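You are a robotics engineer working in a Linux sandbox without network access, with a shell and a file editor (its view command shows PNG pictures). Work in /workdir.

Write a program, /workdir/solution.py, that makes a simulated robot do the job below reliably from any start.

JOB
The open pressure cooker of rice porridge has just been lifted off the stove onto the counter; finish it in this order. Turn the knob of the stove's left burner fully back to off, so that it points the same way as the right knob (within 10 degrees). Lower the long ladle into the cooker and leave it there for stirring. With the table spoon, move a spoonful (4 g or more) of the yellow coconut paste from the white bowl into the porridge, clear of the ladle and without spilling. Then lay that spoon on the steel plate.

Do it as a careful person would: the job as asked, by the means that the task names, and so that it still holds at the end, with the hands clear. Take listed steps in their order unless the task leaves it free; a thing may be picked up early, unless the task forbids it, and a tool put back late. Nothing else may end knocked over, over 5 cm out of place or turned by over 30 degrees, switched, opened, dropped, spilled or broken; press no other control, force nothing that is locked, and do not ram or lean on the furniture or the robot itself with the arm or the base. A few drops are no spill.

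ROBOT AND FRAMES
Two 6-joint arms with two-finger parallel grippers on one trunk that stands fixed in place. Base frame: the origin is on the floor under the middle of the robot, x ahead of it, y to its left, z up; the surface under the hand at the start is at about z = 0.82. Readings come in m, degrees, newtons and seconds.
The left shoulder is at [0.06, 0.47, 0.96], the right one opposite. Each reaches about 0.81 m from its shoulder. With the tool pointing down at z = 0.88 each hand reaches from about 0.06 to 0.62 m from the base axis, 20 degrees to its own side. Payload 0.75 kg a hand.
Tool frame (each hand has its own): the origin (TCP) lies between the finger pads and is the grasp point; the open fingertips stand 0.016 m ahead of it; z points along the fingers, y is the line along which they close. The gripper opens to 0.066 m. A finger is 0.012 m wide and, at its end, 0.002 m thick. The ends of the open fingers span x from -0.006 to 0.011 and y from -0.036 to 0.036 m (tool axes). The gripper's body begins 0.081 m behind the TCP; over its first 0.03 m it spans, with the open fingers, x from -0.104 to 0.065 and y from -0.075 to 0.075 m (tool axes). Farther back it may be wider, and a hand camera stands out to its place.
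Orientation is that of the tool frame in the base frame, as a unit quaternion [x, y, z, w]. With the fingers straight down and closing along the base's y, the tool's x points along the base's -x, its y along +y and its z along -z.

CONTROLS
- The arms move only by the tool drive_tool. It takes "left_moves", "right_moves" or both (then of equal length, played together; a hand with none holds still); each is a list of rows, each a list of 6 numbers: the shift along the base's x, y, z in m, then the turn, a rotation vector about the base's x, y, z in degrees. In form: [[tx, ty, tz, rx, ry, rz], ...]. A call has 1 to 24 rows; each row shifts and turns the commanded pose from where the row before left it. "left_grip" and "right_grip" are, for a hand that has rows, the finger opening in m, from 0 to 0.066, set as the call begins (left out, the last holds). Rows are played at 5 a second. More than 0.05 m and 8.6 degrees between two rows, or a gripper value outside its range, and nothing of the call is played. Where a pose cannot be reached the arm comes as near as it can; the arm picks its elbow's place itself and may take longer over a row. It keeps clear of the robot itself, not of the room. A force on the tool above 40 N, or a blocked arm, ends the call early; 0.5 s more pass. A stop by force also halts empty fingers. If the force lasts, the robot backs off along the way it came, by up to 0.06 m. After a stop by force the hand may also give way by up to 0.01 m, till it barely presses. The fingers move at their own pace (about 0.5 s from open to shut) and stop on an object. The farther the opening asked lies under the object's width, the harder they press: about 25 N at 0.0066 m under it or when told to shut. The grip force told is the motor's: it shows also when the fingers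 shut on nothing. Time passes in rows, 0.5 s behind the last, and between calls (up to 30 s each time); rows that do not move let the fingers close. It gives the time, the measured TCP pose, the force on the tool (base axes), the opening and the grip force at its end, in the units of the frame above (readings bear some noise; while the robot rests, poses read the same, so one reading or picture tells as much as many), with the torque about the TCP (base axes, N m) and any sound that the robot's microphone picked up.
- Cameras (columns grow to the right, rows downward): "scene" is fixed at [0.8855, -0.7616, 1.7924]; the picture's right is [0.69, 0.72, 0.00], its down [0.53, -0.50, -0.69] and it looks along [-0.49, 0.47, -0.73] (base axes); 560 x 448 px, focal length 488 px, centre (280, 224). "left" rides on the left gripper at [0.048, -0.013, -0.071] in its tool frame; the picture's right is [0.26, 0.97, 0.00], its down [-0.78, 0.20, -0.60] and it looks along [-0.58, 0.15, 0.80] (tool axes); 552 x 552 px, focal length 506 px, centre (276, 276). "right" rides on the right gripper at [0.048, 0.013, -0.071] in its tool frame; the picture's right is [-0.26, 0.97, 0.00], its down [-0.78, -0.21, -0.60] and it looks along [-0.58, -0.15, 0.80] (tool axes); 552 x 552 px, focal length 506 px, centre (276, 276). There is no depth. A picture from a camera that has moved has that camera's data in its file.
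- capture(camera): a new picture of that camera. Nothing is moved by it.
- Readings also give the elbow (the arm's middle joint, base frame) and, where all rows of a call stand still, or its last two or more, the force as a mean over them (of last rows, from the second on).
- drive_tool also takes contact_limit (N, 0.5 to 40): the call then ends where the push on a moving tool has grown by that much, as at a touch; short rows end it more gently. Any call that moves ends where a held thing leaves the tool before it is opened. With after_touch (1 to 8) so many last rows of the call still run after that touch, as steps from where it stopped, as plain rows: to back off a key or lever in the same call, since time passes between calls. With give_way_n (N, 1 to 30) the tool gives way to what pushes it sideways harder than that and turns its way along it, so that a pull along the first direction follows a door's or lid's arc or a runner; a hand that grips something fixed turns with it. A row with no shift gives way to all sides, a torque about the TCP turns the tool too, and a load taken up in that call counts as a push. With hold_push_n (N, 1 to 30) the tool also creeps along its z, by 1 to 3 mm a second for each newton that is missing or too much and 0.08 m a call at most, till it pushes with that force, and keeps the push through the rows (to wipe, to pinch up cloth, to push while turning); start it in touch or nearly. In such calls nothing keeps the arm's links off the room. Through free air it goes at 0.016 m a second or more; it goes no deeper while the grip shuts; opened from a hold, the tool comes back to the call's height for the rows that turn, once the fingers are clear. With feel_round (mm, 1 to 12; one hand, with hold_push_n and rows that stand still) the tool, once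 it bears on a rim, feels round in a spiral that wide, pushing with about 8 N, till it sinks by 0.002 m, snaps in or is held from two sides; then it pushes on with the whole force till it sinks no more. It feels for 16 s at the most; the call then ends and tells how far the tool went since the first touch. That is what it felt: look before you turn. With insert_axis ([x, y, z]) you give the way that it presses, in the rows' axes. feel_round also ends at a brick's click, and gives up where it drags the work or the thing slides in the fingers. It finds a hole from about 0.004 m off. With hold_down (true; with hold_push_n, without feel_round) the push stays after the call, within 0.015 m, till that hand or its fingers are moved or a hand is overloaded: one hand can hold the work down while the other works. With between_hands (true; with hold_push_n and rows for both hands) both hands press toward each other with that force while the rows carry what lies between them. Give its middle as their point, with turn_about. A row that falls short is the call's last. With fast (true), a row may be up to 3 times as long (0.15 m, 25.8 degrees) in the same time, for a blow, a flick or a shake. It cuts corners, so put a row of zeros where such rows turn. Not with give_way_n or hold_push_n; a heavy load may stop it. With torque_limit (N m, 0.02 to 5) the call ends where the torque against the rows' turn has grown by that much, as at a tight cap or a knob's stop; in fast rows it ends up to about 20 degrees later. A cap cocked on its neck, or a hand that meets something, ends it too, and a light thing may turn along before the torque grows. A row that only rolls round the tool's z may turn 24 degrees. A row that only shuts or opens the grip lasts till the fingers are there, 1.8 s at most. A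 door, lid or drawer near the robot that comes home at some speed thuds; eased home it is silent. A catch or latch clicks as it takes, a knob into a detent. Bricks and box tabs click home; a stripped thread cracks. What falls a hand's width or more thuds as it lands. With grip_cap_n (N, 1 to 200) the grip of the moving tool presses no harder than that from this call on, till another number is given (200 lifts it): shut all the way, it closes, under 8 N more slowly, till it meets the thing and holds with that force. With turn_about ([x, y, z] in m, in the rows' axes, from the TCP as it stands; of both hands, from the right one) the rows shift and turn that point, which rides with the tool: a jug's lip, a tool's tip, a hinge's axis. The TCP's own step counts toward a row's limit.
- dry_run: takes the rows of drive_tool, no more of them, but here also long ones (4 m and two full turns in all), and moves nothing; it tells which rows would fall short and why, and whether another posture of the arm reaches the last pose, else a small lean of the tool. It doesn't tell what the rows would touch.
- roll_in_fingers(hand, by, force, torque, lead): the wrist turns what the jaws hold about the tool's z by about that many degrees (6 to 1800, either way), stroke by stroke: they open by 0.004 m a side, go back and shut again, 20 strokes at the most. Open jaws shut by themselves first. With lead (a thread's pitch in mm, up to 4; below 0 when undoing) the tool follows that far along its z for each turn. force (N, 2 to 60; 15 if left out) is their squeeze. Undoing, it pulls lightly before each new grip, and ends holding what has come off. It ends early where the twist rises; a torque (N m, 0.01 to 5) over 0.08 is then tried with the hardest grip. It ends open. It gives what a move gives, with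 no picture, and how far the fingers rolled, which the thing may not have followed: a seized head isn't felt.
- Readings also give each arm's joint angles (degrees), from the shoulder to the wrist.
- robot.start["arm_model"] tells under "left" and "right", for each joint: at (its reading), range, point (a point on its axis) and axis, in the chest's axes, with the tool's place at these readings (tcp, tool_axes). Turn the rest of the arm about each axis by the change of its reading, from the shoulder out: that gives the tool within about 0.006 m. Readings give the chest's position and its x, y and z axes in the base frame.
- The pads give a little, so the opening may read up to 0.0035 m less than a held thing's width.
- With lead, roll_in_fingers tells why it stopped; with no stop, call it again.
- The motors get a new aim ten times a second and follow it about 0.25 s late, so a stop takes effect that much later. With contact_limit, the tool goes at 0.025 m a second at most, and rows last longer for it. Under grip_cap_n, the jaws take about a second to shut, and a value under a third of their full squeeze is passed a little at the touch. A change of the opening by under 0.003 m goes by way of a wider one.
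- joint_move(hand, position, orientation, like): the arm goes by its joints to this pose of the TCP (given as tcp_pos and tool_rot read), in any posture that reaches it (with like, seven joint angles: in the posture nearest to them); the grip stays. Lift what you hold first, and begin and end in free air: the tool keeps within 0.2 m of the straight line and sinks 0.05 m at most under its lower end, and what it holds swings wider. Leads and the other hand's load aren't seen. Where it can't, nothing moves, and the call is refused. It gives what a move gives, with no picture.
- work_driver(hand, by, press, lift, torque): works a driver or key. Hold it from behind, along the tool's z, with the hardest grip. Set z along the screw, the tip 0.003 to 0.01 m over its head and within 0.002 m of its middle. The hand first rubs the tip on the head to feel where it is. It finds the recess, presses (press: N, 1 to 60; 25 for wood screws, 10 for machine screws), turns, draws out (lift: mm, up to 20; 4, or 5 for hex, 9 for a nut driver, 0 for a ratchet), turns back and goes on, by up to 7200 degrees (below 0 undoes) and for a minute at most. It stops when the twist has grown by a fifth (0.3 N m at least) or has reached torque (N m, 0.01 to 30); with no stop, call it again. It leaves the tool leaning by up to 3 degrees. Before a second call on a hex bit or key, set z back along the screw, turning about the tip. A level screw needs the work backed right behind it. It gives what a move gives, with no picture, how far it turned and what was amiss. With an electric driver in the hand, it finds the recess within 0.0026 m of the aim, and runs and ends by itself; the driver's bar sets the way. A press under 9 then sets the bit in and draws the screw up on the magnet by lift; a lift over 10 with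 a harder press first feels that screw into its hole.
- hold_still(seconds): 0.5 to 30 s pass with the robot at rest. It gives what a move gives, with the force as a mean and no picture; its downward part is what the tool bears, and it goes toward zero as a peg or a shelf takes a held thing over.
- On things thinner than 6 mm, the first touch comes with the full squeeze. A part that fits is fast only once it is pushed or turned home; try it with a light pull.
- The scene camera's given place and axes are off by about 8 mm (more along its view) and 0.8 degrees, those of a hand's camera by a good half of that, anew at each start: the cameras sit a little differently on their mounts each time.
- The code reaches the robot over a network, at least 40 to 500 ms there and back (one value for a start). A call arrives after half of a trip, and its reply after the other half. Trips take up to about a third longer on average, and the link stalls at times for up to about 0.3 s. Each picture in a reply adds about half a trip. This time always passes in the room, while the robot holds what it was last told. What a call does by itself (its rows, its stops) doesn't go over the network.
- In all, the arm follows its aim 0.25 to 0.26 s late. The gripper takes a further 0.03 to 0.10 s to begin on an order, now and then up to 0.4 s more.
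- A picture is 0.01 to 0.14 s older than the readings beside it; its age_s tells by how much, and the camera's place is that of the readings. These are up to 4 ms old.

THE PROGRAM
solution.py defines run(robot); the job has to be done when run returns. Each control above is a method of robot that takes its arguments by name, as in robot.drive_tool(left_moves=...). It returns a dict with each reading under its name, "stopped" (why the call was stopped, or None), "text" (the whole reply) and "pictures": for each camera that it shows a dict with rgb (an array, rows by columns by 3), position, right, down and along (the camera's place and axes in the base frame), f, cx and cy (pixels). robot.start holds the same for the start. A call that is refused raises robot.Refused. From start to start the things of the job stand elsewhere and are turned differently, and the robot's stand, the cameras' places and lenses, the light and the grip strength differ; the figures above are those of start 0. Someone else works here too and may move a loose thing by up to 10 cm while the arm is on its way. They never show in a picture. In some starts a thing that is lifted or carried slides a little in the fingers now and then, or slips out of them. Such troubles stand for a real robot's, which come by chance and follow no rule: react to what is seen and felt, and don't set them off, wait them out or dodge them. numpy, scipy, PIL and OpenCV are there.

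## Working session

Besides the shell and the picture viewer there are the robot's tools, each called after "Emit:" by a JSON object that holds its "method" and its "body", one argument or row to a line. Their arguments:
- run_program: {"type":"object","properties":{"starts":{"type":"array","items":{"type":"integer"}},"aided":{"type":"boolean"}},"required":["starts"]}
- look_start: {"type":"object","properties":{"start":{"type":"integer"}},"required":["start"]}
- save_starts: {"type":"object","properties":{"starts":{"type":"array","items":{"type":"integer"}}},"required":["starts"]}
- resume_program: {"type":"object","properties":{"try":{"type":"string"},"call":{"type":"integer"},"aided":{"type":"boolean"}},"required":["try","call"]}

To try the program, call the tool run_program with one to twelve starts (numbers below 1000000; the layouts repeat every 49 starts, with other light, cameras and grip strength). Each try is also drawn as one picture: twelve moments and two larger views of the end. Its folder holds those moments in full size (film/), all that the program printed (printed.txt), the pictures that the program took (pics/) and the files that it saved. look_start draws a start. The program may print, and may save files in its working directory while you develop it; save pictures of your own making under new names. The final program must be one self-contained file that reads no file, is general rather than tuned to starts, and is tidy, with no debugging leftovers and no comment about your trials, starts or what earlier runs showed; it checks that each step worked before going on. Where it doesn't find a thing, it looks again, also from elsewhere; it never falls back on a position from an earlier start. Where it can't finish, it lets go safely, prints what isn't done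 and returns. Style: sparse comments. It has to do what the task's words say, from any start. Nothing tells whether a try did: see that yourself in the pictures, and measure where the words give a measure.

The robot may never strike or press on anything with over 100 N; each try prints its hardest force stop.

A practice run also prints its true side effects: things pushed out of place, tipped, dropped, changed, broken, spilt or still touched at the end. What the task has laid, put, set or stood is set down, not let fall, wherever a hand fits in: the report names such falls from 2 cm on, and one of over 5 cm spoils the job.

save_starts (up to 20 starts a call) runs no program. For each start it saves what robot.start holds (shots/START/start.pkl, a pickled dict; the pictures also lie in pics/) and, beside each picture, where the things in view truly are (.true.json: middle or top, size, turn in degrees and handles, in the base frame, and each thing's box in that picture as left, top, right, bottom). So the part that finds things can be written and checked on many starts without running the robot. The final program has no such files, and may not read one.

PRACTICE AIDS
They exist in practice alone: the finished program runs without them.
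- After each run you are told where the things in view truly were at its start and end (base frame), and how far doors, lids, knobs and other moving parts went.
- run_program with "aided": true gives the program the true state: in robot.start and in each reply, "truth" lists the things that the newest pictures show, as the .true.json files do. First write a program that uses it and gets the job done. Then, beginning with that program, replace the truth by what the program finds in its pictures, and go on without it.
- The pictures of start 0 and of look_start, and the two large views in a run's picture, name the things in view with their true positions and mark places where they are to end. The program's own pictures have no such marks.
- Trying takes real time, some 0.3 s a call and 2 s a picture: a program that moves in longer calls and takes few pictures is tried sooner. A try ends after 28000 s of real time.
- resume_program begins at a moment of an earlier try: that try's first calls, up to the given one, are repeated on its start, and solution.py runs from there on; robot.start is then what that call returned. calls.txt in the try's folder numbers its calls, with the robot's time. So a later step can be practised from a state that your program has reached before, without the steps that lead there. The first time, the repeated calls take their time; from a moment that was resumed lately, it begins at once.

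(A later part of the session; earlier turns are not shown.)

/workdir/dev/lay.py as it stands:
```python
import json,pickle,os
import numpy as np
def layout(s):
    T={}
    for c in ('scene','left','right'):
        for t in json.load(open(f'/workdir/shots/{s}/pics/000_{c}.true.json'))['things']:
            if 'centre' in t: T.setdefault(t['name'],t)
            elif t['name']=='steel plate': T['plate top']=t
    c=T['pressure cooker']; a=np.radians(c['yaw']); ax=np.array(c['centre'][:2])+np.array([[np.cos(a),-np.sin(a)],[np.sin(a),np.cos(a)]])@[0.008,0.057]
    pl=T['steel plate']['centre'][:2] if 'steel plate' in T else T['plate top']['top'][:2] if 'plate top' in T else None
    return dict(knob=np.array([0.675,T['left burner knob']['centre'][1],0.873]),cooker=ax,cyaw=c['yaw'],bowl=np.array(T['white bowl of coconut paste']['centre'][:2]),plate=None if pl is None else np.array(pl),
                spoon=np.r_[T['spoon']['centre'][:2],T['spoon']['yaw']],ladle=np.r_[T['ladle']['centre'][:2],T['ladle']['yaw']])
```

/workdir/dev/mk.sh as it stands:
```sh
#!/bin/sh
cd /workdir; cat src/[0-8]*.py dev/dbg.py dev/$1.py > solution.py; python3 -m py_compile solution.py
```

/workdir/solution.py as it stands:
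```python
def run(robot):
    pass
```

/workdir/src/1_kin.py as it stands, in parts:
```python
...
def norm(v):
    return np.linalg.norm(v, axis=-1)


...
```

```bash
cd /workdir; cat src/6_job.py src/7_pick.py
```

```text
# ---------------------------------------------------------------- the job

HOME = {'left': Pose([0.3, 0.36, 1.1], pointing(-20, 85)), 'right': Pose([0.3, -0.42, 1.12], pointing(10, 85))}
LOOK_AT = {'left': [(0.29, 0.11), (0.3, -0.06), (0.3, 0.3), (0.43, 0.05), (0.43, 0.3)],
           'right': [(0.3, -0.39), (0.28, -0.16), (0.32, -0.58), (0.44, -0.42), (0.32, 0.02)]}
SPOONFUL = 4.5


def grasp(x, dip, lean=0):
    """Tool pose in a utensil's frame with the fingertips on the counter beside its handle."""
    R = rx(lean * DEG) @ pointing(0, dip)
    return Pose([x, 0, 0] - R @ [0.01 if dip < 90 else -0.005, 0, 0.016], R)


def standing(tool, level, gap=0.028):
    """The tool pose raised or lowered so that its lower fingertip is at this level."""
    tips = tool @ [(x, y * (gap / 2 + 0.002), 0.016) for x in (0.01, -0.005) for y in (-1, 1)]
    return tool + UP * (level - tips[:, 2].min())


def resting(name, pose):
    """A sighted pose as a utensil can lie: level, or the spoon rolled onto one side of its bowl."""
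    return lying(pose.p, pose.heading, 0, 15 * np.sign(pose.roll) * (name == 'spoon' and abs(pose.roll) > 7))


class Job:
    def __init__(self, robot):
        self.robot = robot
        self.left, self.right = Arm(robot, 'left'), Arm(robot, 'right')
        pictures = robot.start['pictures']
        self.left.survey(self.left.look(pictures['left']), 'bowl', 'plate', 'knob')
        self.right.survey(self.right.look(pictures['right']), 'cooker')
        self.overseen, self.in_cooker, self.ladle_heading, self.added = {}, np.zeros((0, 4)), 50, 0
        for name in ('cooker', 'bowl'):
            self.oversee(name, pictures['scene'])

    def other(self, arm):
        return self.right if arm is self.left else self.left

    def oversee(self, name, picture=None):
        """Follow a vessel with the scene camera, which tells a move better than a place. Gives whether it is in sight."""
        view = View(picture or self.robot.capture(camera='scene')['pictures']['scene'])
        arms, before = (self.left, self.right), self.overseen.get(name)
        for arm in arms:
            arm.hide_from(view)
        near = next((arm.places[name] for arm in arms if name in arm.places), None) if before is None else before
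        pose = find_rim(view, name, spread([30, 30, 12], 2), near)
        if pose is None:
            return False
        place = self.overseen[name] = view.on_plane(view.project(pose.p), UP * HEIGHT[name])
        for arm in arms:
            if name not in arm.places:
                arm.assume(name, place, 0.03)
            elif before is not None and norm(place - before) > 0.012 and norm(arm.places[name] - before) < norm(arm.places[name] - place) + 0.01:
                arm.assume(name, arm.places[name] + place - before, 0.006)
        if name == 'cooker' and (before is None or norm(place - before) > 0.012):
            self.left.handle = self.right.handle = handle_heading(view, pose.p, self.left.handle)
        return True

    def use(self, arm):
        other = self.other(arm)
        for name, place in other.places.items():
            newer = other.seen_at.get(name, 0) > arm.seen_at.get(name, 0)
            if name not in arm.places or newer and norm(place - arm.places[name]) > 0.04:
                arm.assume(name, place, 0.03)
        arm.mind(other, self.in_cooker + np.r_[arm.places.get('cooker', np.zeros(3)), 0])
        return arm

    def park(self, arm):
        if norm(arm.tool.p - HOME[arm.side].p) > 0.03:
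            self.use(arm).travel(HOME[arm.side], grip=None if arm.held else OPEN)

    # ---- the knob

    def knob_posture(self):
        """Heading, dip and roll of the fingers that keep the hand off the bowl and the stove, and the elbow bent."""
        arm, postures = self.left, []
        for short in (0, 0.008, 0.016, 0.03):
            knob = arm.places['knob'] + short * np.array([-0.6, 0.6, 0.5])
            for heading, dip, roll in itertools.product(range(-52, -19, 4), range(14, 42, 3), (-45, -20, 0)):
                R = pointing(heading, dip, roll)
                q, other = (arm.solve(Pose(knob + np.array(point) * MM - R @ TIP, R))
                            for point in ((-21, -16, -7), (-17, 22, 2)))
                if q is not None and abs(q[3]) < 105 * DEG and q[4] > 8 * DEG:
                    _, _, elbow, forearm, wrist, _ = q / DEG
                    clear = min(arm.clearance(q, 0, False), arm.clearance(other, 0, False)) / MM
                    merit = (2 * min(clear - 5, 1.3 * (elbow - 39), 4) + 0.15 * min(wrist, 20) + 0.1 * min(elbow, 55)
                             + 0.12 * dip - 0.12 * abs(roll + 18) - 0.25 * abs(heading + 24) - 0.05 * max(abs(forearm), 30))
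                    postures.append((merit, q, (heading, dip, roll)))
            if postures:
                return max(postures, key=lambda entry: entry[0])[1:]
        raise Trouble('the knob is out of reach')

    def dial_view(self, heading, dip, roll, back=0.0):
        """A pose to read the dial from, with the wrist as nearly as in the strokes as there is room for."""
        views = []
        for steeper, farther in itertools.product((0, 3, -3, 7, -7, 13, 22), back + np.array([0, 0.02, 0.04, 0.07, 0.11])):
            R = pointing(heading, max(dip + 5, 35) + steeper, roll)
            views.append((-0.5 * abs(steeper) - 120 * farther,
                          [Pose(self.left.places['knob'] - R @ [-0.004 - 0.3 * farther, 0.01, 0.084 + farther], R)]))
        return self.planned(self.left.best_way(views), 'knob')[0]

    def planned(self, plan, what):
        if plan[1] is None:
            raise Trouble(f'the {what} is out of reach')
        return plan[1]

    def find_knob(self):
        arm = self.use(self.left)
        for back, side in ((85, 0), (140, 0.1), (170, -0.1), (140, 0.25), (200, 0)):
            R = pointing(-30, min(40 + 0.22 * back, 70))
            tips = arm.places.get('knob', [0.66, side, HEIGHT['knob']]) + np.array([-54 - back, 20 + 0.5 * back, 38 + 0.6 * back]) * MM
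            if arm.clearance(arm.solve(Pose(tips - R @ TIP, R))) > 0.02:
                arm.travel(Pose(tips - R @ TIP, R))
                if 'knob' in arm.survey(arm.look(), 'bowl', 'knob'):
                    arm.assume('knob', arm.places['knob'], 0.012)
                    return
                arm.places.pop('knob', None)
        raise Trouble('the knob is not to be seen')

    def stroke_knob(self, dial, posture, heading, deeper):
        """Shut fingers press the fin's right end down, then its left end over to upright. Gives the reason for a stop.

        The push to the right keeps its distance from the shoulder: the arm gives way sideways, but hardly lengthways."""
        arm, y = self.left, -12 + 8 * np.tan(max(heading, -48) * DEG)
        z = np.clip(24 - 0.48 * dial.angle, 0, 15)
        down = [(-29, y + 2, 26), (-20, y, 16), (-19, y, 4), (-20, y, -8), (-21, y, -14), (-22, y + 1, -14),
                (-25, y + 1, 12), (-31, y + 5, 31), (-32, 16, 32), (-31, 35, 26)]
        across = [(-28, 33, z + 10), (-22, 24, z), (-19, 17, z), (-19, 12, 5 + 0.7 * z), (-21, 7, 11 + 0.3 * z),
                  (-23, 2, 15), (-26, -4, 16), (-27, -5, 16), (-36, 3, 20), (-44, 14, 36)]
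        path = [arm.with_tips_at(posture, dial.p + np.add(point, [deeper, 0, 0]) * MM)
                for point in (down if dial.angle > 55 else [(-35, 35, 30)]) + across]
        stop = arm.play(arm.sweep(arm.joints, path[0]) + path[1:], grip=0)
        for _ in range(3):
            if norm(arm.tool @ TIP - dial.p) < 0.045:
                arm.move(arm.tool + [-0.018, 0.008, 0.018])
        return stop

    def turn_knob_off(self):
        arm, deeper, before, stop = self.left, 0, 360, None
        self.find_knob()
        posture, angles = self.knob_posture()
        arm.travel(self.dial_view(*angles))
        for attempt in range(12):
            dial = arm.survey(arm.look(), 'knob').get('knob')
            if dial is None or dial.angle is None:
                arm.travel(self.dial_view(angles[0] + (8, 16, 0)[attempt % 3], angles[1] + 6, 0, 0.015 + 0.008 * attempt))
                continue
            if abs(dial.angle) < 6:
                arm.move(arm.tool + [-0.04, 0.025, 0.045])
                return
            viewed = posture
            if attempt < 2:
                posture, angles = self.knob_posture()
            if abs(posture[3] - viewed[3]) < 25 * DEG:
                deeper = np.clip(deeper + (-2 if stop else 2.5 * (dial.angle > before - 12)), -4, 6)
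                before, stop = dial.angle, self.stroke_knob(dial, posture, angles[0], deeper)
            arm.play(arm.sweep(arm.joints, arm.solve(self.dial_view(*angles))), grip=OPEN)
        raise Trouble('the knob does not come to OFF')

    # ---- finding things

    def sight(self, arm, view, name, near=None):
        doubt = arm.sighting_doubt(view.pose @ [0, 0, 0.25]) + np.diag(spread(0, 0, 6) ** 2)
        if near:
            # From close by and behind, the place along the handle hardly shows.
            doubt[:3], doubt[:, :3] = 0, 0
            doubt[:3, :3] = near.R @ np.diag([1.0, 8, 5]) ** 2 @ near.R.T * MM ** 2
            shifts = np.array(list(itertools.product([0], (0, -4, 4, -8, 8), (0, -4, 4)))) * MM
            return best_fit(view, name, [near @ Pose(shift) for shift in shifts], doubt, whole=False)
        return best_fit(view, name, search(view, SHAPES[name], COUNTER, range(0, 360, 3), 5, least=0.6), doubt)

    def find_utensil(self, arm, name, last=None):
        spots = ([last[:2]] if last is not None else []) + LOOK_AT[arm.side]
        along = -90 if arm is self.left else 90
        for heading, spot in itertools.product((along, along / 3), spots):
            view = arm.watch(np.r_[spot, COUNTER], 0.4 if name == 'ladle' else 0.33, 68, heading)
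            if view:
                arm.survey(view, 'cooker', 'bowl', 'plate')
                pose = self.sight(arm, view, name)
                if pose:
                    return resting(name, pose)
        raise Trouble(f'the {name} is not to be seen')

    def find_vessel(self, arm, name, distance=0.33):
        """Look at a vessel where it was last seen, then round about. Gives the view."""
        self.use(arm)
        spots = [(arm.places[name][:2], distance + back) for back in (0, 0.1)] if name in arm.places else []
        spots += [((0.42, y), 0.42) for y in sorted(np.arange(-0.3, 0.7, 0.2), key=lambda y: abs(y - SHOULDER[arm.side][1] / 2))]
        for spot, distance in spots:
            view = arm.watch(np.r_[spot, HEIGHT[name]], distance, 50)
            if view and arm.survey(view, name):
                return view
        raise Trouble(f'the {name} is not to be seen')

    def approach(self, arm, name, plan):
        """Bring the utensil to where a plan for a vessel begins, following the vessel if it has been moved."""
        for _ in range(5):
            before = arm.places[name]
            self.use(arm).travel(self.planned(plan(arm.in_hand), name)[0])
            overseen = self.oversee(name)
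            if not arm.survey(arm.look(), name) and not overseen:
                self.find_vessel(self.other(arm), name, 0.38)
            if norm(self.use(arm).places[name] - before) < 0.015:
                return self.planned(plan(arm.in_hand), name)
        raise Trouble(f'the {name} does not stay in its place')

    # ---- taking and putting down

    def best_grasp(self, arm, thing, options):
        """Of the options (liking, grasp), the best at this place: tool poses from the grasp outward."""
        tools = [(liking, standing(thing @ hold, thing.p[2])) for liking, hold in options]
        return arm.best_way([(liking, [tool + out * back for back in (0, 0.025, 0.048, 0.09)])
                             for liking, tool in tools for out in (UP, -tool.R[:, 2])], gap=0.045)[1]

    def take(self, arm, name, thing, way):
        """Close in with a look at each stage, pinch the handle and lift. Gives where it lies if that has changed."""
        way = [thing.inverse @ tool for tool in way]
        x = (way[0] @ TIP)[0]
        half, height = (np.interp(x, PROFILE[name][:, 0], column) for column in PROFILE[name].T[1:])
        pinched = np.array([x, 0, height])
        view = arm.watch(thing @ [NECK[name] - 0.03, 0, 0], 0.21, 50, bearing(thing.R @ way[0].R[:, 1]) - 90)
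        for near in (False, True):
            if near:
                arm.travel(thing @ way[3], grip=OPEN)
                arm.move(thing @ way[1], step=0.02)
                view = arm.look()
            seen = self.sight(arm, view, name, near and thing) if view else thing
            rests = seen and (lying(seen.p, seen.heading, 0, thing.roll) if near else resting(name, seen))
            if not seen or norm(seen.p - thing.p) > 0.025 or norm(rests.to(thing)[3:]) > 10 * DEG:
                arm.move(arm.tool + UP * 0.05 * near)
                return None if near else rests
            thing = Pose(seen @ pinched, rests.R) @ Pose(-pinched)
        goal = thing @ way[0]
        arm.move(goal + UP * 0.011, step=0.012, grip=2 * half + 0.018)
        arm.settle(goal + UP * 0.011)
        arm.touch(goal)
        arm.set_grip(0)
        lies = arm.tool.inverse @ (thing + UP * (arm.tool.p - standing(goal, thing.p[2], 2 * half).p)[2])
        if -0.0016 < arm.gap - 2 * half < 0.003:
            arm.held, arm.in_hand = name, lies + [0, -(lies @ pinched)[1], 0]
        else:
            arm.set_grip(2 * half + 0.022)
        arm.move(arm.tool + UP * 0.01, thing @ way[2], step=0.015)
        return None

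    def pick_up(self, arm, name):
        last, thing = arm.tool.p if arm.in_hand else None, None
        for _ in range(9):
            thing = thing or self.find_utensil(self.use(arm), name, last)
            way = self.best_grasp(arm, thing, self.ladle_grasps() if name == 'ladle' else self.spoon_grasps())
            last, thing = thing.p, self.take(arm, name, thing, way) if way else self.shift(arm, name, thing)
            if arm.held:
                return
        raise Trouble(f'the {name} cannot be picked up')

    def free_places(self, arm, name):
        """Places on the counter where a utensil lies clear of everything and is easy to take, the best first."""
        side, edge = np.sign(SHOULDER[arm.side][1]), self.left.places['knob'][0] - 0.455
        ys = (0.1, 0.04, 0.16, -0.02) if name == 'spoon' else (0.42, 0.5, 0.34)
        for y, x in itertools.product(ys, (0.075, 0.05, 0.11)):
            pose = lying((edge + x, side * y, COUNTER), -95 * side)
            if room_left(balls(name, pose)[:, :3], arm.places, arm.handle).min() > 0.03:
                yield pose

    def shift(self, arm, name, thing):
        """Take a utensil from above and lay it where it can be taken for use. Gives where it lies then."""
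        middle = 0.01 if name == 'ladle' else -0.02
        grasps = [(-0.1 * abs(dip - 75) - 150 * abs(x) - 3 * bool(flip), lying((middle + x, 0, 0), flip) @ grasp(0, dip))
                  for x, dip, flip in itertools.product((0, 0.012, -0.02), (80, 68, 95), (0, 180))]
        for place in self.free_places(arm, name):
            if self.best_grasp(arm, place, self.ladle_grasps() if name == 'ladle' else self.spoon_grasps()):
                way = self.best_grasp(arm, thing, [(liking + arm.rate([place @ hold + UP * z for z in (0, 0.07)]), hold)
                                                   for liking, hold in grasps])
                if way:
                    seen = self.take(arm, name, thing, way)
                    if not arm.held:
                        return seen
                    self.put_down(arm, place)
                    return place
        raise Trouble(f'the {name} lies where the hand cannot get at it')

    def put_down(self, arm, place):
        goal = place @ arm.in_hand.inverse
        arm.travel(goal + UP * 0.06)
        arm.move(goal + UP * 0.012, step=0.015)
        arm.lower(goal)
        self.release(arm)

    def release(self, arm):
        arm.held = None
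        arm.set_grip(arm.gap + 0.022)
        arm.move(arm.tool + UP * 0.02, arm.tool + UP * 0.045 - arm.tool.R[:, 2] * 0.025, step=0.015)

    def withdraw(self):
        """Lay down whatever is still held, and take both hands clear."""
        for arm in (self.left, self.right):
            for place in self.free_places(arm, arm.held) if arm.held else ():
                way = [place @ arm.in_hand.inverse + UP * up for up in (0, 0.06)]
                if self.use(arm).rate(way, but='counter') > -np.inf and arm.route(way[1]):
                    self.put_down(arm, place)
                    break
            self.park(arm)

    def persist(self, step):
        """Carry a step out, beginning it anew with empty hands when it goes wrong."""
        for attempt in range(4):
            try:
                if attempt:
                    self.withdraw()
                return step()
            except Trouble as why:
                if attempt == 3:
                    raise
                print(f'Trying again: {why}.')
```

```bash
cd /workdir; cat src/8_steps.py src/9_run.py; cat dev/dbg.py dev/x6.py dev/res.py
```

```text
    # ---- the ladle

    def leaning(self, cooker, heading, out=0.045, height=0.857, pitch=49):
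        """The ladle with its cup on the cooker's floor by the wall and its handle on the rim, or on its way there."""
        return lying(np.r_[cooker[:2], height] + toward(heading) * out, heading, pitch) @ Pose(-CUP)

    def ladle_way(self, in_hand):
        arm, ways = self.right, []
        for heading in (50, 40, 60, 30, 70, 20, -130, -140, -120, -150, -110):
            way = [self.leaning(arm.places['cooker'], heading, *stage) @ in_hand.inverse
                   for stage in ((0, 1.03, 15), (0.022, 0.955, 33), (0.04, 0.885, 49), ())]
            ways.append((-0.15 * abs(heading % 180 - 48) - 2 * (heading < 0), way))
        return arm.best_way(ways, but='cooker')

    def ladle_grasps(self):
        options = []
        for x, dip, lean in itertools.product((12, -4, 28), (48, 54, 60, 68, 76), (0, -10, 10, -18, 18)):
            hold = grasp(x * MM, dip, lean)
            merit = self.ladle_way(hold.inverse)[0]
            options.append((merit - 0.15 * abs(x - 16) - 0.1 * abs(dip - 52) - 0.5 * abs(lean), hold))
        return options

    def ladle_leans(self):
        """Look for the ladle's handle standing out of the cooker, and note where it is."""
        self.park(self.right)
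        for arm in (self.left, self.right):
            view = self.find_vessel(arm, 'cooker', 0.38)
            cooker = arm.places['cooker']
            view.hide_hull(np.vstack([cooker + ring(0.085) - UP * 0.085, cooker + ring(0.085) - UP * 0.14]), 0)
            doubt = np.diag(spread([8, 8, 4], 3) ** 2)
            guesses = [self.leaning(cooker, self.ladle_heading + swing) for swing in range(-45, 46, 3)]
            ladle = best_fit(view, 'ladle', guesses, doubt, whole=False)
            if ladle:
                self.ladle_heading = ladle.heading
                self.in_cooker = balls('ladle', ladle - cooker) + [0, 0, 0, 0.015]
                return True
        return False

    def put_ladle(self):
        arm = self.right
        if arm.in_hand and self.ladle_leans():
            return
        self.park(self.left)
        self.oversee('cooker')
        self.find_vessel(arm, 'cooker')
        self.pick_up(arm, 'ladle')
        way = self.approach(arm, 'cooker', self.ladle_way)
        self.ladle_heading = (way[3] @ arm.in_hand).heading
        if arm.move(*way[1:3], step=0.018) or norm(arm.tool.p - way[2].p) > 0.014:
            arm.move(*way[1::-1], step=0.018)
            raise Trouble('the ladle does not go into the cooker')
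        arm.lower(way[3])
        self.release(arm)
        if not self.ladle_leans():
            raise Trouble('the ladle is not seen in the cooker')
        self.park(arm)

    # ---- the spoon

    def spoon_at(self, in_hand, point, heading, pitch=0, roll=0):
        """Tool pose that has the middle of the spoon's bowl at a point."""
        return lying(point, heading, pitch, roll) @ Pose(-SCOOP) @ in_hand.inverse

    def scooping_way(self, in_hand, deeper=0):
        """From above the bowl, two strokes through the paste and out again with the spoon level."""
        arm, ways = self.left, []
        stroke = [(-24, 1, 44), (-24, -24 - deeper, 44), (-14, -26 - deeper, 41), (0, -28 - deeper, 37), (11, -28 - deeper, 35)]
        steps = [(-10, 71, 20), (-20, 26, 40), *stroke, (9, -4, 29), *stroke, (11, -20, 29), (11, -9, 20), (9, 9, 10), (5, 40, 4)]
        for swing in (0, -15, 15, -30, 30, -45, 45, -60):
            heading = bearing(arm.places['bowl'] - SHOULDER['left']) + swing
            ways.append((-0.05 * abs(swing + 5), [
                self.spoon_at(in_hand, arm.places['bowl'] + (toward(heading) * ahead + UP * up) * MM, heading, pitch)
                for ahead, up, pitch in steps]))
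        return arm.best_way(ways, but='bowl')

    def tipping_way(self, in_hand):
        """Roll the spoon over with its load above the porridge, to one side of the ladle."""
        arm, ways = self.left, []
        spot = arm.places['cooker'] + toward(self.ladle_heading % 180 + (100 if self.ladle_heading > 0 else 80)) * 0.05
        for swing, pitch, side, short in itertools.product((0, -12, 12, -24), (10, 0, -10), (1, -1), (0, 0.02, 0.04)):
            heading = bearing(spot - SHOULDER['left']) + swing
            way = [self.spoon_at(in_hand, spot + UP * 0.038 - toward(heading) * (0.01 + short * max(1 - roll / 50, 0)),
                                 heading, pitch, side * roll) for roll in (0, 25, 50, 80, 115)]
            ways.append((-0.1 * abs(swing) - 0.15 * abs(pitch - 5) - 150 * short,
                         [way[0] + UP * 0.03 - way[0].R[:, 2] * 0.05] + way))
        return arm.best_way(ways)

    def laying_way(self, in_hand):
        arm, ways = self.left, []
        for heading in range(-110, 111, 20):
            spoon = lying(np.r_[arm.places['plate'][:2], COUNTER + 0.007] - toward(heading) * 0.005, heading, 4)
            ways.append((-0.03 * abs(heading + 60), [spoon @ in_hand.inverse + UP * up for up in (0.12, 0.06, 0)]))
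        return arm.best_way(ways, but='plate')

    def spoon_grasps(self):
        options = []
        for x, dip in itertools.product((-19, -23), (48, 52, 56, 61, 66)):
            hold = grasp(x * MM, dip)
            merit = self.scooping_way(hold.inverse)[0] + self.tipping_way(hold.inverse)[0]
            options.append((merit - 0.4 * abs(x + 19) - 0.3 * abs(dip - 48), hold))
        return options

    def scoop(self):
        """Take paste onto the spoon, going deeper till the other hand's camera sees enough. Gives the grams."""
        arm = self.left
        for deeper in (2.5, 6, 9):
            way = self.approach(arm, 'bowl', lambda in_hand: self.scooping_way(in_hand, deeper))
            arm.move(*way[1:3], step=0.015)
            arm.settle(way[2])
            arm.move(*way[3:], step=0.008)
            arm.move(way[-1] + UP * 0.035, step=0.02)
            spoon = arm.tool @ arm.in_hand - arm.places['bowl']
            watcher, grams = self.use(self.right), 0
            for distance in (0.28, 0.36):
                view = watcher.watch(watcher.places['bowl'] + spoon @ SCOOP * 0.6, distance, 50)
                if view and watcher.survey(view, 'bowl'):
                    grams = lump_grams(view, spoon + watcher.places['bowl'], watcher.places['bowl'])
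                    break
            if grams > SPOONFUL:
                break
        return grams

    def tip(self):
        """Empty the spoon into the porridge. Gives whether paste shows there."""
        arm = self.left
        self.find_vessel(self.right, 'cooker', 0.38)
        for rest in (4, 12):
            way = self.approach(arm, 'cooker', self.tipping_way)
            arm.move(*way[1:], step=0.02, rest=rest)
            arm.move(*way[::-1])
            view = self.find_vessel(self.right, 'cooker', 0.38)
            view.hide_hull(arm.tool @ arm.in_hand @ (SCOOP + ring(0.04)), 5)
            if flecks(view, self.right.places['cooker'] - UP * 0.09, 0.07) > 20:
                return True
        return False

    def add_paste(self):
        arm = self.left
        for name in ('plate', 'bowl'):
            self.find_vessel(arm, name, 0.3)
            self.oversee(name)
        self.pick_up(arm, 'spoon')
        for _ in range(3):
            grams = self.scoop()
            self.added += grams * self.tip()
            if self.added > SPOONFUL:
                return
        raise Trouble('too little paste has reached the porridge')

    def spoon_on_plate(self):
        view = self.find_vessel(self.left, 'plate', 0.36)
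        return flecks(view, self.left.places['plate'] - UP * 0.005, 0.1) > 40

    def lay_spoon(self):
        arm = self.use(self.left)
        if not arm.held:
            if self.spoon_on_plate():
                return
            self.pick_up(arm, 'spoon')
        self.put_down(arm, self.approach(arm, 'plate', self.laying_way)[-1] @ arm.in_hand)
        if not self.spoon_on_plate():
            raise Trouble('the spoon is not seen on the plate')


def run(robot):
    job = Job(robot)
    steps = {'turn the left burner off': job.turn_knob_off, 'put the ladle in the cooker': job.put_ladle,
             'add the paste to the porridge': job.add_paste, 'lay the spoon on the plate': job.lay_spoon}
    try:
        for name, step in list(steps.items()):
            job.persist(step)
            del steps[name]
    except (Trouble, robot.Refused) as why:
        print(f'Stopped: {why}. Not done: {"; ".join(steps)}.')
    try:
        job.withdraw()
    except (Trouble, robot.Refused) as why:
        print(f'The hands are not clear: {why}.')

# ======== development wrapper
import pickle, time
np.set_printoptions(precision=1, suppress=True, linewidth=200)
MISS = [0]; LOG = []; WAS = {}; TRUE = {}; NOW = [0.0]
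class Spy:
    def __init__(s, robot): s._r = robot; s.start = robot.start; s.Refused = robot.Refused; s.note('start', {}, robot.start)
    def note(s, name, k, r):
        LOG.append((name, k, {a: b for a, b in r.items() if a != 'text'}))
        NOW[0] = r.get('t', NOW[0])
        for t in r.get('truth', []):
            if 'centre' in t:
                n = t['name']; TRUE[n] = t
                if n in ('pressure cooker', 'steel plate', 'white bowl of coconut paste'):
                    if n in WAS and norm(np.subtract(t['centre'], WAS[n])) > 0.006: print(f' MOVED {n} #{len(LOG)-1}', np.subtract(t['centre'], WAS.pop(n)) * 1e3)
                    WAS.setdefault(n, t['centre'])
                elif n in ('spoon', 'ladle') and JOB:
                    if not (JOB[0].left if n == 'spoon' else JOB[0].right).in_hand:
                        if n in WAS and norm(np.subtract(t['centre'], WAS[n])) > 0.006: print(f' MOVED {n} #{len(LOG)-1}', (np.subtract(t['centre'], WAS.pop(n)) * 1e3).round())
                        WAS.setdefault(n, t['centre'])
        extra = [l[:90] for l in r['text'].split('\n') if l and l != 'heard: click' and 'changed by as much' not in l and ('out of reach' in l or not l.startswith(('left', 'right', 't:', 'chest', 'stops so', 'picture', 'scene')))]
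        if extra and name not in ('start', 'capture') and (TRUE.get('left burner knob', {}).get('now', 0) > 6 and len(LOG) > 20 or len(LOG) > 14): print(f' !! #{len(LOG)-1}', [e.replace('the force on the tool passed its limit ', '')[:58] for e in extra])
    def __getattr__(s, name):
        f = getattr(s._r, name)
        def call(**k):
            r = f(**k); s.note(name, k, r)
            if JOB: LOG[-1][2]['snap'] = snapshot()
            return r
        return call
def true_place(name):
    key = {'bowl': 'white bowl of coconut paste', 'plate': 'steel plate', 'cooker': 'pressure cooker', 'knob': 'left burner knob'}.get(name, name)
    if key not in TRUE: return np.full(3, np.nan)
    t = TRUE[key]; c = np.array(t['centre'])
    if name == 'cooker': c = c + rz(t['yaw'] * DEG) @ [0.008, 0.057, 0]
    if name == 'knob': c[0] += 0.009
    if name in HEIGHT: c[2] = HEIGHT[name]
    return c
VERBOSE = set()
_survey = Arm.survey
def survey(self, view, *names):
    f = _survey(self, view, *names)
    if 'see' in VERBOSE:
        print(f' see {self.side[0]} t={NOW[0]} #{len(LOG)-1}', ' '.join(f"{n}:{(p.p-true_place(n))*1e3}s{p.support:.2f}" + (f" ang {p.angle and round(p.angle,1)}/{TRUE.get('left burner knob',{}).get('now')}" if n == 'knob' else '') for n, p in f.items()), 'missing', [n for n in names if n not in f], self.state[:7] / DEG)
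    return f
Arm.survey = survey
_play = Arm.play
def play(self, path, *a, **k):
    r = _play(self, path, *a, **k)
    if len(path): LOG[-1][2]['wanted'] = (self.side, path[-1] - self.error(path[-1]), self.sliding.copy())
    if 'move' in VERBOSE and len(path):
        print(f" go {self.side[0]} t={NOW[0]} #{len(LOG)-1} n={len(path)} err {(self.tool @ TIP - forward(self.side, path[-1]) @ TIP)*1e3} F {norm(self.reply[self.side+'_force']):.0f} q3 {self.reading[2]/DEG:.0f}", f"knob {TRUE.get('left burner knob',{}).get('now')}" if 'knob' in VERBOSE else '')
    return r
Arm.play = play
MIDDLE = {'spoon': np.array([0, 0, 0.009]), 'ladle': np.array([0, 0, 0.005])}
DRIFT = {}
_play2 = Arm.play
def play2(self, path, *a, **k):
    try: return _play2(self, path, *a, **k)
    finally:
        n = self.held
        if n and any(t['name'] == n for t in LOG[-1][2].get('truth', [])):
            e = self.tool @ self.in_hand; t = TRUE[n]
            d = np.r_[(e.inverse @ t['centre'] - MIDDLE[n]) * 1e3, t['tilt'] - np.degrees(np.arccos((e.R @ ry(-10 * DEG * (n == 'ladle')))[2, 2])), self.gap * 1e4]
            LOG[-1][2]['in_hand'] = (self.in_hand.p, self.in_hand.R); LOG[-1][2]['state'] = self.state.copy()
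            if n == 'spoon' and t['tilt'] > 90:
                c = true_place('cooker'); p = np.array(t['centre']) + e.R @ (SCOOP - MIDDLE[n]) - c; h = TRUE['ladle']['yaw'] + 180
                print(f" tip r {norm(p[:2])*1e3:.0f} off ladle {abs(np.cross(toward(h), p + c - TRUE['ladle']['centre'])[2])*1e3:.0f} z {p[2]*1e3:.0f}")
            elif (n not in DRIFT and (np.abs(d[:4]) / [8, 8, 6, 5]).max() > 1) or n in DRIFT and (np.abs(d - DRIFT[n]) / [9, 99, 8, 7, 6]).max() > 1:
                print(f' hold {n} #{len(LOG)-1}', d.round().astype(int)); DRIFT[n] = d
            DRIFT.setdefault(n, d)
Arm.play = play2
def rel(name, pose):
    t = TRUE[name]; h = t['yaw'] + (180 if name == 'ladle' else 0)
    return f"{(pose.p - np.r_[t['centre'][:2], COUNTER]) * 1e3} {(pose.heading - h + 180) % 360 - 180:.1f}"
_sight = Job.sight
def sight(self, arm, view, name, near=None):
    p = _sight(self, arm, view, name, near)
    MISS[0] += not p
    if 'sight' in VERBOSE or not p and MISS[0] < 5: print(f' {name} #{len(LOG)-1}', p and f"{rel(name, p)} s{p.support:.2f}/{soundness(name, p):.2f}")
    return p
Job.sight = sight
import copy, base64, zlib
JOB = []
_init = Job.__init__
def init(self, robot): _init(self, robot); JOB[:] = [self]
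Job.__init__ = init
def plain(o):
    if isinstance(o, Pose): return ('Pose', o.p.copy(), o.R.copy())
    if isinstance(o, dict): return {k: plain(v) for k, v in o.items()}
    return copy.deepcopy(o)
def unplain(o):
    if isinstance(o, tuple) and len(o) == 3 and isinstance(o[0], str): return Pose(o[1], o[2])
    if isinstance(o, dict): return {k: unplain(v) for k, v in o.items()}
    return o
def snapshot():
    j = JOB[0]; skip = ('robot', 'reply', 'left', 'right', 'empty')
    return {k: plain({a: b for a, b in vars(o).items() if a not in skip}) for k, o in (('job', j), ('left', j.left), ('right', j.right))}
def restore(robot):
    S = unplain(pickle.loads(zlib.decompress(base64.b64decode(SNAP))))
    job = Job.__new__(Job); vars(job).update(S['job']); job.robot = robot
    for side in ('left', 'right'):
        a = Arm.__new__(Arm); vars(a).update(S[side]); a.robot = robot; a.read(robot.start); setattr(job, side, a)
        if 'command' not in S[side]: a.command = a.holding()
    JOB[:] = [job]; return job
_lump, _flecks, _leans = lump_grams, flecks, Job.ladle_leans
def lump_grams(*a): g = _lump(*a); print(f' g {g:.1f} #{len(LOG)-1}'); return g
def flecks(*a): g = _flecks(*a); print(f' fl {g} #{len(LOG)-1}'); return g
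def leans(self):
    r = _leans(self); t = TRUE['ladle']
    if not r or abs((self.ladle_heading - t['yaw']) % 360 - 180) > 6 or 'right' in LOG[-1][2].get('pictures', {}): print(f' leans {r} #{len(LOG)-1} {self.ladle_heading:.0f} vs', t['yaw'] + 180, t['tilt'])
    return r
Job.ladle_leans = leans
def wrap(body):
    def run(robot):
        try: body(Spy(robot))
        finally: pickle.dump(LOG, open('log.pkl', 'wb'))
    return run
def body(robot):
    job = Job(robot); marks = []
    try:
        for step in (job.turn_knob_off, job.put_ladle, job.add_paste, job.lay_spoon):
            job.persist(step); marks.append(len(LOG) - 1)
    except Trouble as e:
        import traceback
        print('TROUBLE', e, len(LOG) - 1, [f.name for f in traceback.extract_tb(e.__traceback__)][2:])
    job.withdraw()
    print(marks)
run = wrap(body)
# usage: res.py run call script  -> solution.py that restores the job's state at that call
exec(open('/workdir/dev/load.py').read())
import base64,zlib
run,call,script=sys.argv[1],int(sys.argv[2]),sys.argv[3]; L=load(run)
if 'snap' in L[call][2]: S=L[call][2]['snap']
else:
    S={'job':{'in_cooker':np.zeros((0,4)),'ladle_heading':50}}
    for side in SIGN:
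        a=Arm(Fake(L),side); d={k:v for k,v in vars(a).items() if k not in('robot','command')}; d['mount']=('Pose',a.mount.p,a.mount.R); d['trust']=.3; S[side]=d
    d=S['left']; r=L[call][2]; d['state']=r['state']; d['in_hand']=('Pose',)+r['in_hand']; d['held']='spoon'; d['sliding']=r['wanted'][2]
    d['doubt']=np.diag(np.r_[np.diag(d['doubt'])[:10]*.2,[.005**2]*8])
    d['places']={n:np.r_[d['state'][10+2*i:12+2*i],HEIGHT[n]] for i,n in enumerate(LANDMARKS)}
src=''.join(open(f).read() for f in sorted(glob.glob('/workdir/src/[0-8]*.py')))+open('/workdir/dev/dbg.py').read()
open('/workdir/solution.py','w').write(src+f"\nSNAP = {base64.b64encode(zlib.compress(pickle.dumps(S)))!r}\n"+open(f'/workdir/dev/{script}.py').read())
```

```bash
cd /workdir; cat dev/mock.py dev/t18.py dev/p1.py dev/load.py
```

```text
exec(open('/workdir/dev/load.py').read())
S0=start(5)
find_mount=lambda pic,side,gap: MOUNT[side]
class Robot:
    Refused=ValueError
    def __init__(s,S): s.start=S; s.q={k:joints(S,k) for k in SIGN}; s.cmd={k:forward(k,s.q[k]) for k in SIGN}; s.gap={k:.066 for k in SIGN}; s.t=0; s.log=[]
    def drive_tool(s,**k):
        side='left' if 'left_moves' in k else 'right'; rows=k[side+'_moves']; s.t+=len(rows)*.2+.8
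        if side+'_grip' in k:
            s.gap[side]=k[side+'_grip']
            if s.gap[side]==0: s.gap[side]=W.get('width',0)
        stop=None; arm=getattr(W['job'],side)
        for r in rows:
            s.cmd[side]=s.cmd[side].nudged(np.array(r)*[1,1,1,DEG,DEG,DEG]); q=solve_joints(side,s.cmd[side])
            if q is None: print('   unreachable row'); continue
            s.q[side]=q
            if W.get('loaded') and side=='left': W['tilt']=max(W['tilt'],np.degrees(np.arccos((s.cmd[side]@arm.in_hand).R[2,2])))
        return {side+'_joint angles':np.insert(s.q[side]/DEG*SIGN[side],2,0),side+'_finger_gap':s.gap[side],'stopped':stop,side+'_force':[0,0,0]}
trailing=lambda side,q,sl: np.zeros(6)
W={}
class V:
    def __init__(s,arm): s.pose=arm.tool@arm.mount
    def sees(s,p): c=s.pose.inverse@p; return c[2]>0 and abs(c[0]/c[2])<.4 and abs(c[1]/c[2])<.6
Arm.look=Arm.look_past=lambda self,pic=None: V(self)
def survey(self,view,*names):
    f={}
    for n in names:
        if n in W['places'] and view.sees(W['places'][n]):
            self.assume(n,W['places'][n],.005); f[n]=Pose(W['places'][n]); f[n].angle=W['angle']
    return f
Arm.survey=survey
def touch(self,goal,beyond=7): self.move(goal,step=.004)
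Arm.touch=touch
def sight(self,arm,view,name,near=None):
    W['width']=.022 if name=='ladle' else .009
    return W[name] if near or view.sees(W[name].p) else None
Job.sight=sight
_rel=Job.release
def release(self,arm): W[arm.held]=arm.tool@arm.in_hand; W['notes'].append('rel '+arm.held); _rel(self,arm)
Job.release=release
find_rim=lambda *a: None
def world(i,rng=None):
    l=layout(i); W.clear(); W.update(angle=90,tilt=0,notes=[])
    W['places']={'cooker':np.r_[l['cooker'],.96],'bowl':np.r_[l['bowl'],.879],'knob':l['knob'],'plate':np.r_[l['plate'],.84]}
    W['ladle']=lying(np.r_[l['ladle'][:2],COUNTER],l['ladle'][2]+180); W['spoon']=lying(np.r_[l['spoon'][:2],COUNTER],l['spoon'][2])
    r=Robot(start(i)); job=Job(r); W['job']=job
    for a in (job.left,job.right):
        for n in ('cooker','bowl'): a.assume(n,W['places'][n],.01)
    job.left.assume('knob',l['knob'],.01)
    return r,job

Job.ladle_leans=lambda self: (self.park(self.right), self.find_vessel(self.left,'cooker',.38), self.find_vessel(self.right,'cooker',.38), setattr(self,'in_cooker',balls('ladle',W['ladle']-self.right.places['cooker'])+[0,0,0,.015]))
lump_grams=lambda *a: 7
flecks=lambda *a: 100
V.hide_hull=lambda *a: None
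Job.oversee=lambda self,name,picture=None: True
_world=world
def world(i,rng=None):
    r,job=_world(i); T={t['name']:t for f in glob.glob(f'/workdir/shots/{i}/pics/*.true.json') for t in json.load(open(f)) if 'centre' in t} if isinstance(json.load(open(glob.glob(f'/workdir/shots/{i}/pics/*.true.json')[0])),list) else {t['name']:t for f in glob.glob(f'/workdir/shots/{i}/pics/*.true.json') for t in json.load(open(f))['things'] if 'centre' in t}
    job.left.handle=job.right.handle=T['pressure cooker']['yaw']-114; return r,job
_route=Arm.route
def route(self,goal):
    p=_route(self,goal)
    if p and self.held and self.tool.p[2]<.93:
        d=(forward(self.side,p[0]).p-self.tool.p)*1e3
        if norm(d[:2])>2*abs(d[2]): W['notes'].append(f'out {d[:2].round()}')
    return p
Arm.route=route
exec(open('/workdir/dev/mock.py').read())
import traceback
for i in map(int,sys.argv[1:]):
    r,job=world(i); t0=time.time(); W['angle']=0
    try:
        for step in (job.turn_knob_off,job.put_ladle,job.add_paste,job.lay_spoon,job.withdraw): step()
        print(i,'ok',round(r.t),W['notes'],round(time.time()-t0,1))
    except Trouble as e: print(i,'FAIL',step.__name__,e,W['notes'],[f.name+':'+str(f.lineno) for f in traceback.extract_tb(e.__traceback__)][1:])
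import re
def sub(f,a,b):
    p='/workdir/src/'+f; s=open(p).read(); assert s.count(a)==1,(f,a,s.count(a)); open(p,'w').write(s.replace(a,b))
def between(f,a,b,new):
    p='/workdir/src/'+f; s=open(p).read(); i=s.index(a); j=s.index(b,i+1) if b else len(s); open(p,'w').write(s[:i]+new+s[j:])
import glob,sys,pickle,json,time
sys.path.insert(0,'/workdir/dev')
exec(compile(''.join(open(_f).read() for _f in sorted(glob.glob('/workdir/src/[0-8]*.py'))),'all','exec'))
from lay import layout
np.set_printoptions(precision=1,suppress=True,linewidth=190)
def start(i): return pickle.load(open(f'/workdir/shots/{i}/start.pkl','rb'))
def joints(r,side): return np.radians(np.delete(r[side+'_joint angles'],2))*SIGN[side]
def canvas(v,g=0.7): return np.ascontiguousarray((255*(v.rgb/255.)**g).astype(np.uint8))
def draw(im,v,shape,pose,col=(0,255,0),r=1):
    uv,n,seen=v.trace(shape,pose)
    for p,s in zip(uv,seen):
        if abs(p).max()<3000: cv2.circle(im,tuple(np.int32(p+.5).tolist()),r,col if s else (255,0,0),-1)
def label(im,t): cv2.putText(im,str(t),(4,16),0,0.55,(0,255,255),2); return im
def sheet(ims,cols=4,size=480,out='/workdir/dev/m0.png'):
    ims=[cv2.resize(i,(size,int(size*ims[0].shape[0]/ims[0].shape[1])),interpolation=cv2.INTER_AREA if i.shape[1]>size else cv2.INTER_CUBIC) for i in ims]; ims+=[ims[0]*0]*(-len(ims)%cols)
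    cv2.imwrite(out,np.vstack([np.hstack(ims[i:i+cols]) for i in range(0,len(ims),cols)])[...,::-1])
class Fake:
    def __init__(s,L): s.start=L[0][2]
def load(run):
    d=sorted(glob.glob(f'/workdir/runs/{run}*'),key=len)[0]; return pickle.load(open(d+'/log.pkl','rb'))
def views(run,side='left'):
    """(index, arm, picture, truth) for each capture of that side; the arm holds the latest readings."""
    L=load(run); arm=Arm(Fake(L),side); T={}
    for i,(n,k,r) in enumerate(L):
        for t in r.get('truth',[]):
            if 'centre' in t: T[t['name']]=t
        if side+'_finger_gap' in r: arm.read(r)
        if side in r.get('pictures',{}): yield i,arm,r['pictures'][side],dict(T)
def place(T,name):
    key={'bowl':'white bowl of coconut paste','plate':'steel plate','cooker':'pressure cooker','knob':'left burner knob'}.get(name,name)
    if key not in T: return np.full(3,np.nan)
    t=T[key]; c=np.array(t['centre'])
    if name=='cooker': c=c+rz(t['yaw']*DEG)@[0.008,0.057,0]
    if name=='knob': c[0]+=0.009
    if name in HEIGHT: c[2]=HEIGHT[name]
    return c
```

```bash
cd /workdir/dev; sed -i "s/W\['width'\]=.022 if name=='ladle' else .009/W['width']=.024 if name=='ladle' else .008/" mock.py; (python3 t18.py $(seq 0 19) > a.txt 2>&1 &  python3 t18.py $(seq 20 39) > b.txt 2>&1; wait); cut -c1-230 a.txt b.txt | sed "s/'rel ladle', 'rel spoon'//"
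```

```text
0 ok 133 ['rel ladle', 'out [ 9. 29.]', 'rel spoon', 'rel spoon'] 2.4
1 ok 127 [] 1.6
2 ok 115 ['out [-28.  28.]', ] 2.7
3 ok 119 ['out [-28.  28.]', ] 2.4
4 ok 112 [] 1.4
5 ok 112 ['out [-28.  28.]', ] 2.4
6 ok 112 ['out [-28.  28.]', ] 2.3
7 ok 115 ['out [-28.  28.]', ] 2.3
8 ok 139 ['out [-28.  28.]', , 'rel spoon'] 3.0
9 ok 119 ['out [-28.  28.]', ] 2.4
10 ok 114 ['out [-28.  28.]', ] 2.3
11 ok 112 ['out [-28.  28.]', ] 2.2
12 ok 112 [] 1.2
13 ok 143 [, 'rel spoon'] 1.9
14 ok 120 ['out [-28.  28.]', ] 2.3
15 ok 114 ['out [-28.  28.]', ] 2.3
16 ok 119 ['out [-28.  28.]', ] 2.3
17 ok 115 ['out [-28.  28.]', ] 2.2
18 ok 112 ['out [-28.  28.]', ] 2.3
19 ok 112 ['out [-28.  28.]', ] 2.3
20 ok 111 [] 1.4
21 ok 117 ['out [-28.  28.]', ] 2.5
22 ok 115 ['out [-28.  28.]', ] 2.4
23 ok 118 ['out [-28.  28.]', ] 2.4
24 ok 113 [] 1.3
25 ok 113 ['out [-28.  28.]', ] 2.5
26 ok 114 ['out [-28.  28.]', ] 2.4
27 ok 115 ['out [-28.  28.]', ] 2.3
28 ok 115 ['out [-28.  28.]', ] 2.3
29 ok 111 [] 1.2
30 ok 111 ['out [-28.  28.]', ] 2.3
31 ok 138 [, 'rel spoon'] 2.4
32 ok 115 ['out [-28.  28.]', ] 2.3
33 ok 113 ['out [-28.  28.]', 'rel ladle', 'out [40.  1.]', 'rel spoon'] 2.3
34 ok 112 ['out [-0. 20.]', ] 1.5
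35 ok 121 [] 1.4
36 ok 123 [] 1.3
37 ok 111 ['out [-28.  28.]', ] 2.4
38 ok 117 ['out [-28.  28.]', ] 2.3
39 ok 138 ['rel ladle', 'out [-1.  0.]', 'rel spoon', 'rel spoon'] 2.1
```

```bash
cd /workdir; cat >> dev/dbg.py <<'EOF'
_oversee = Job.oversee
def oversee(self, name, picture=None):
    before = self.overseen.get(name); r = _oversee(self, name, picture)
    if not r: print(f' unseen {name} #{len(LOG)-1}')
    elif before is not None and norm(self.overseen[name] - before) > 0.008: print(f' oversee {name} #{len(LOG)-1}', (self.overseen[name] - before) * 1e3)
    return r
Job.oversee = oversee
EOF
dev/mk.sh x6
```

```text
(no output)
```

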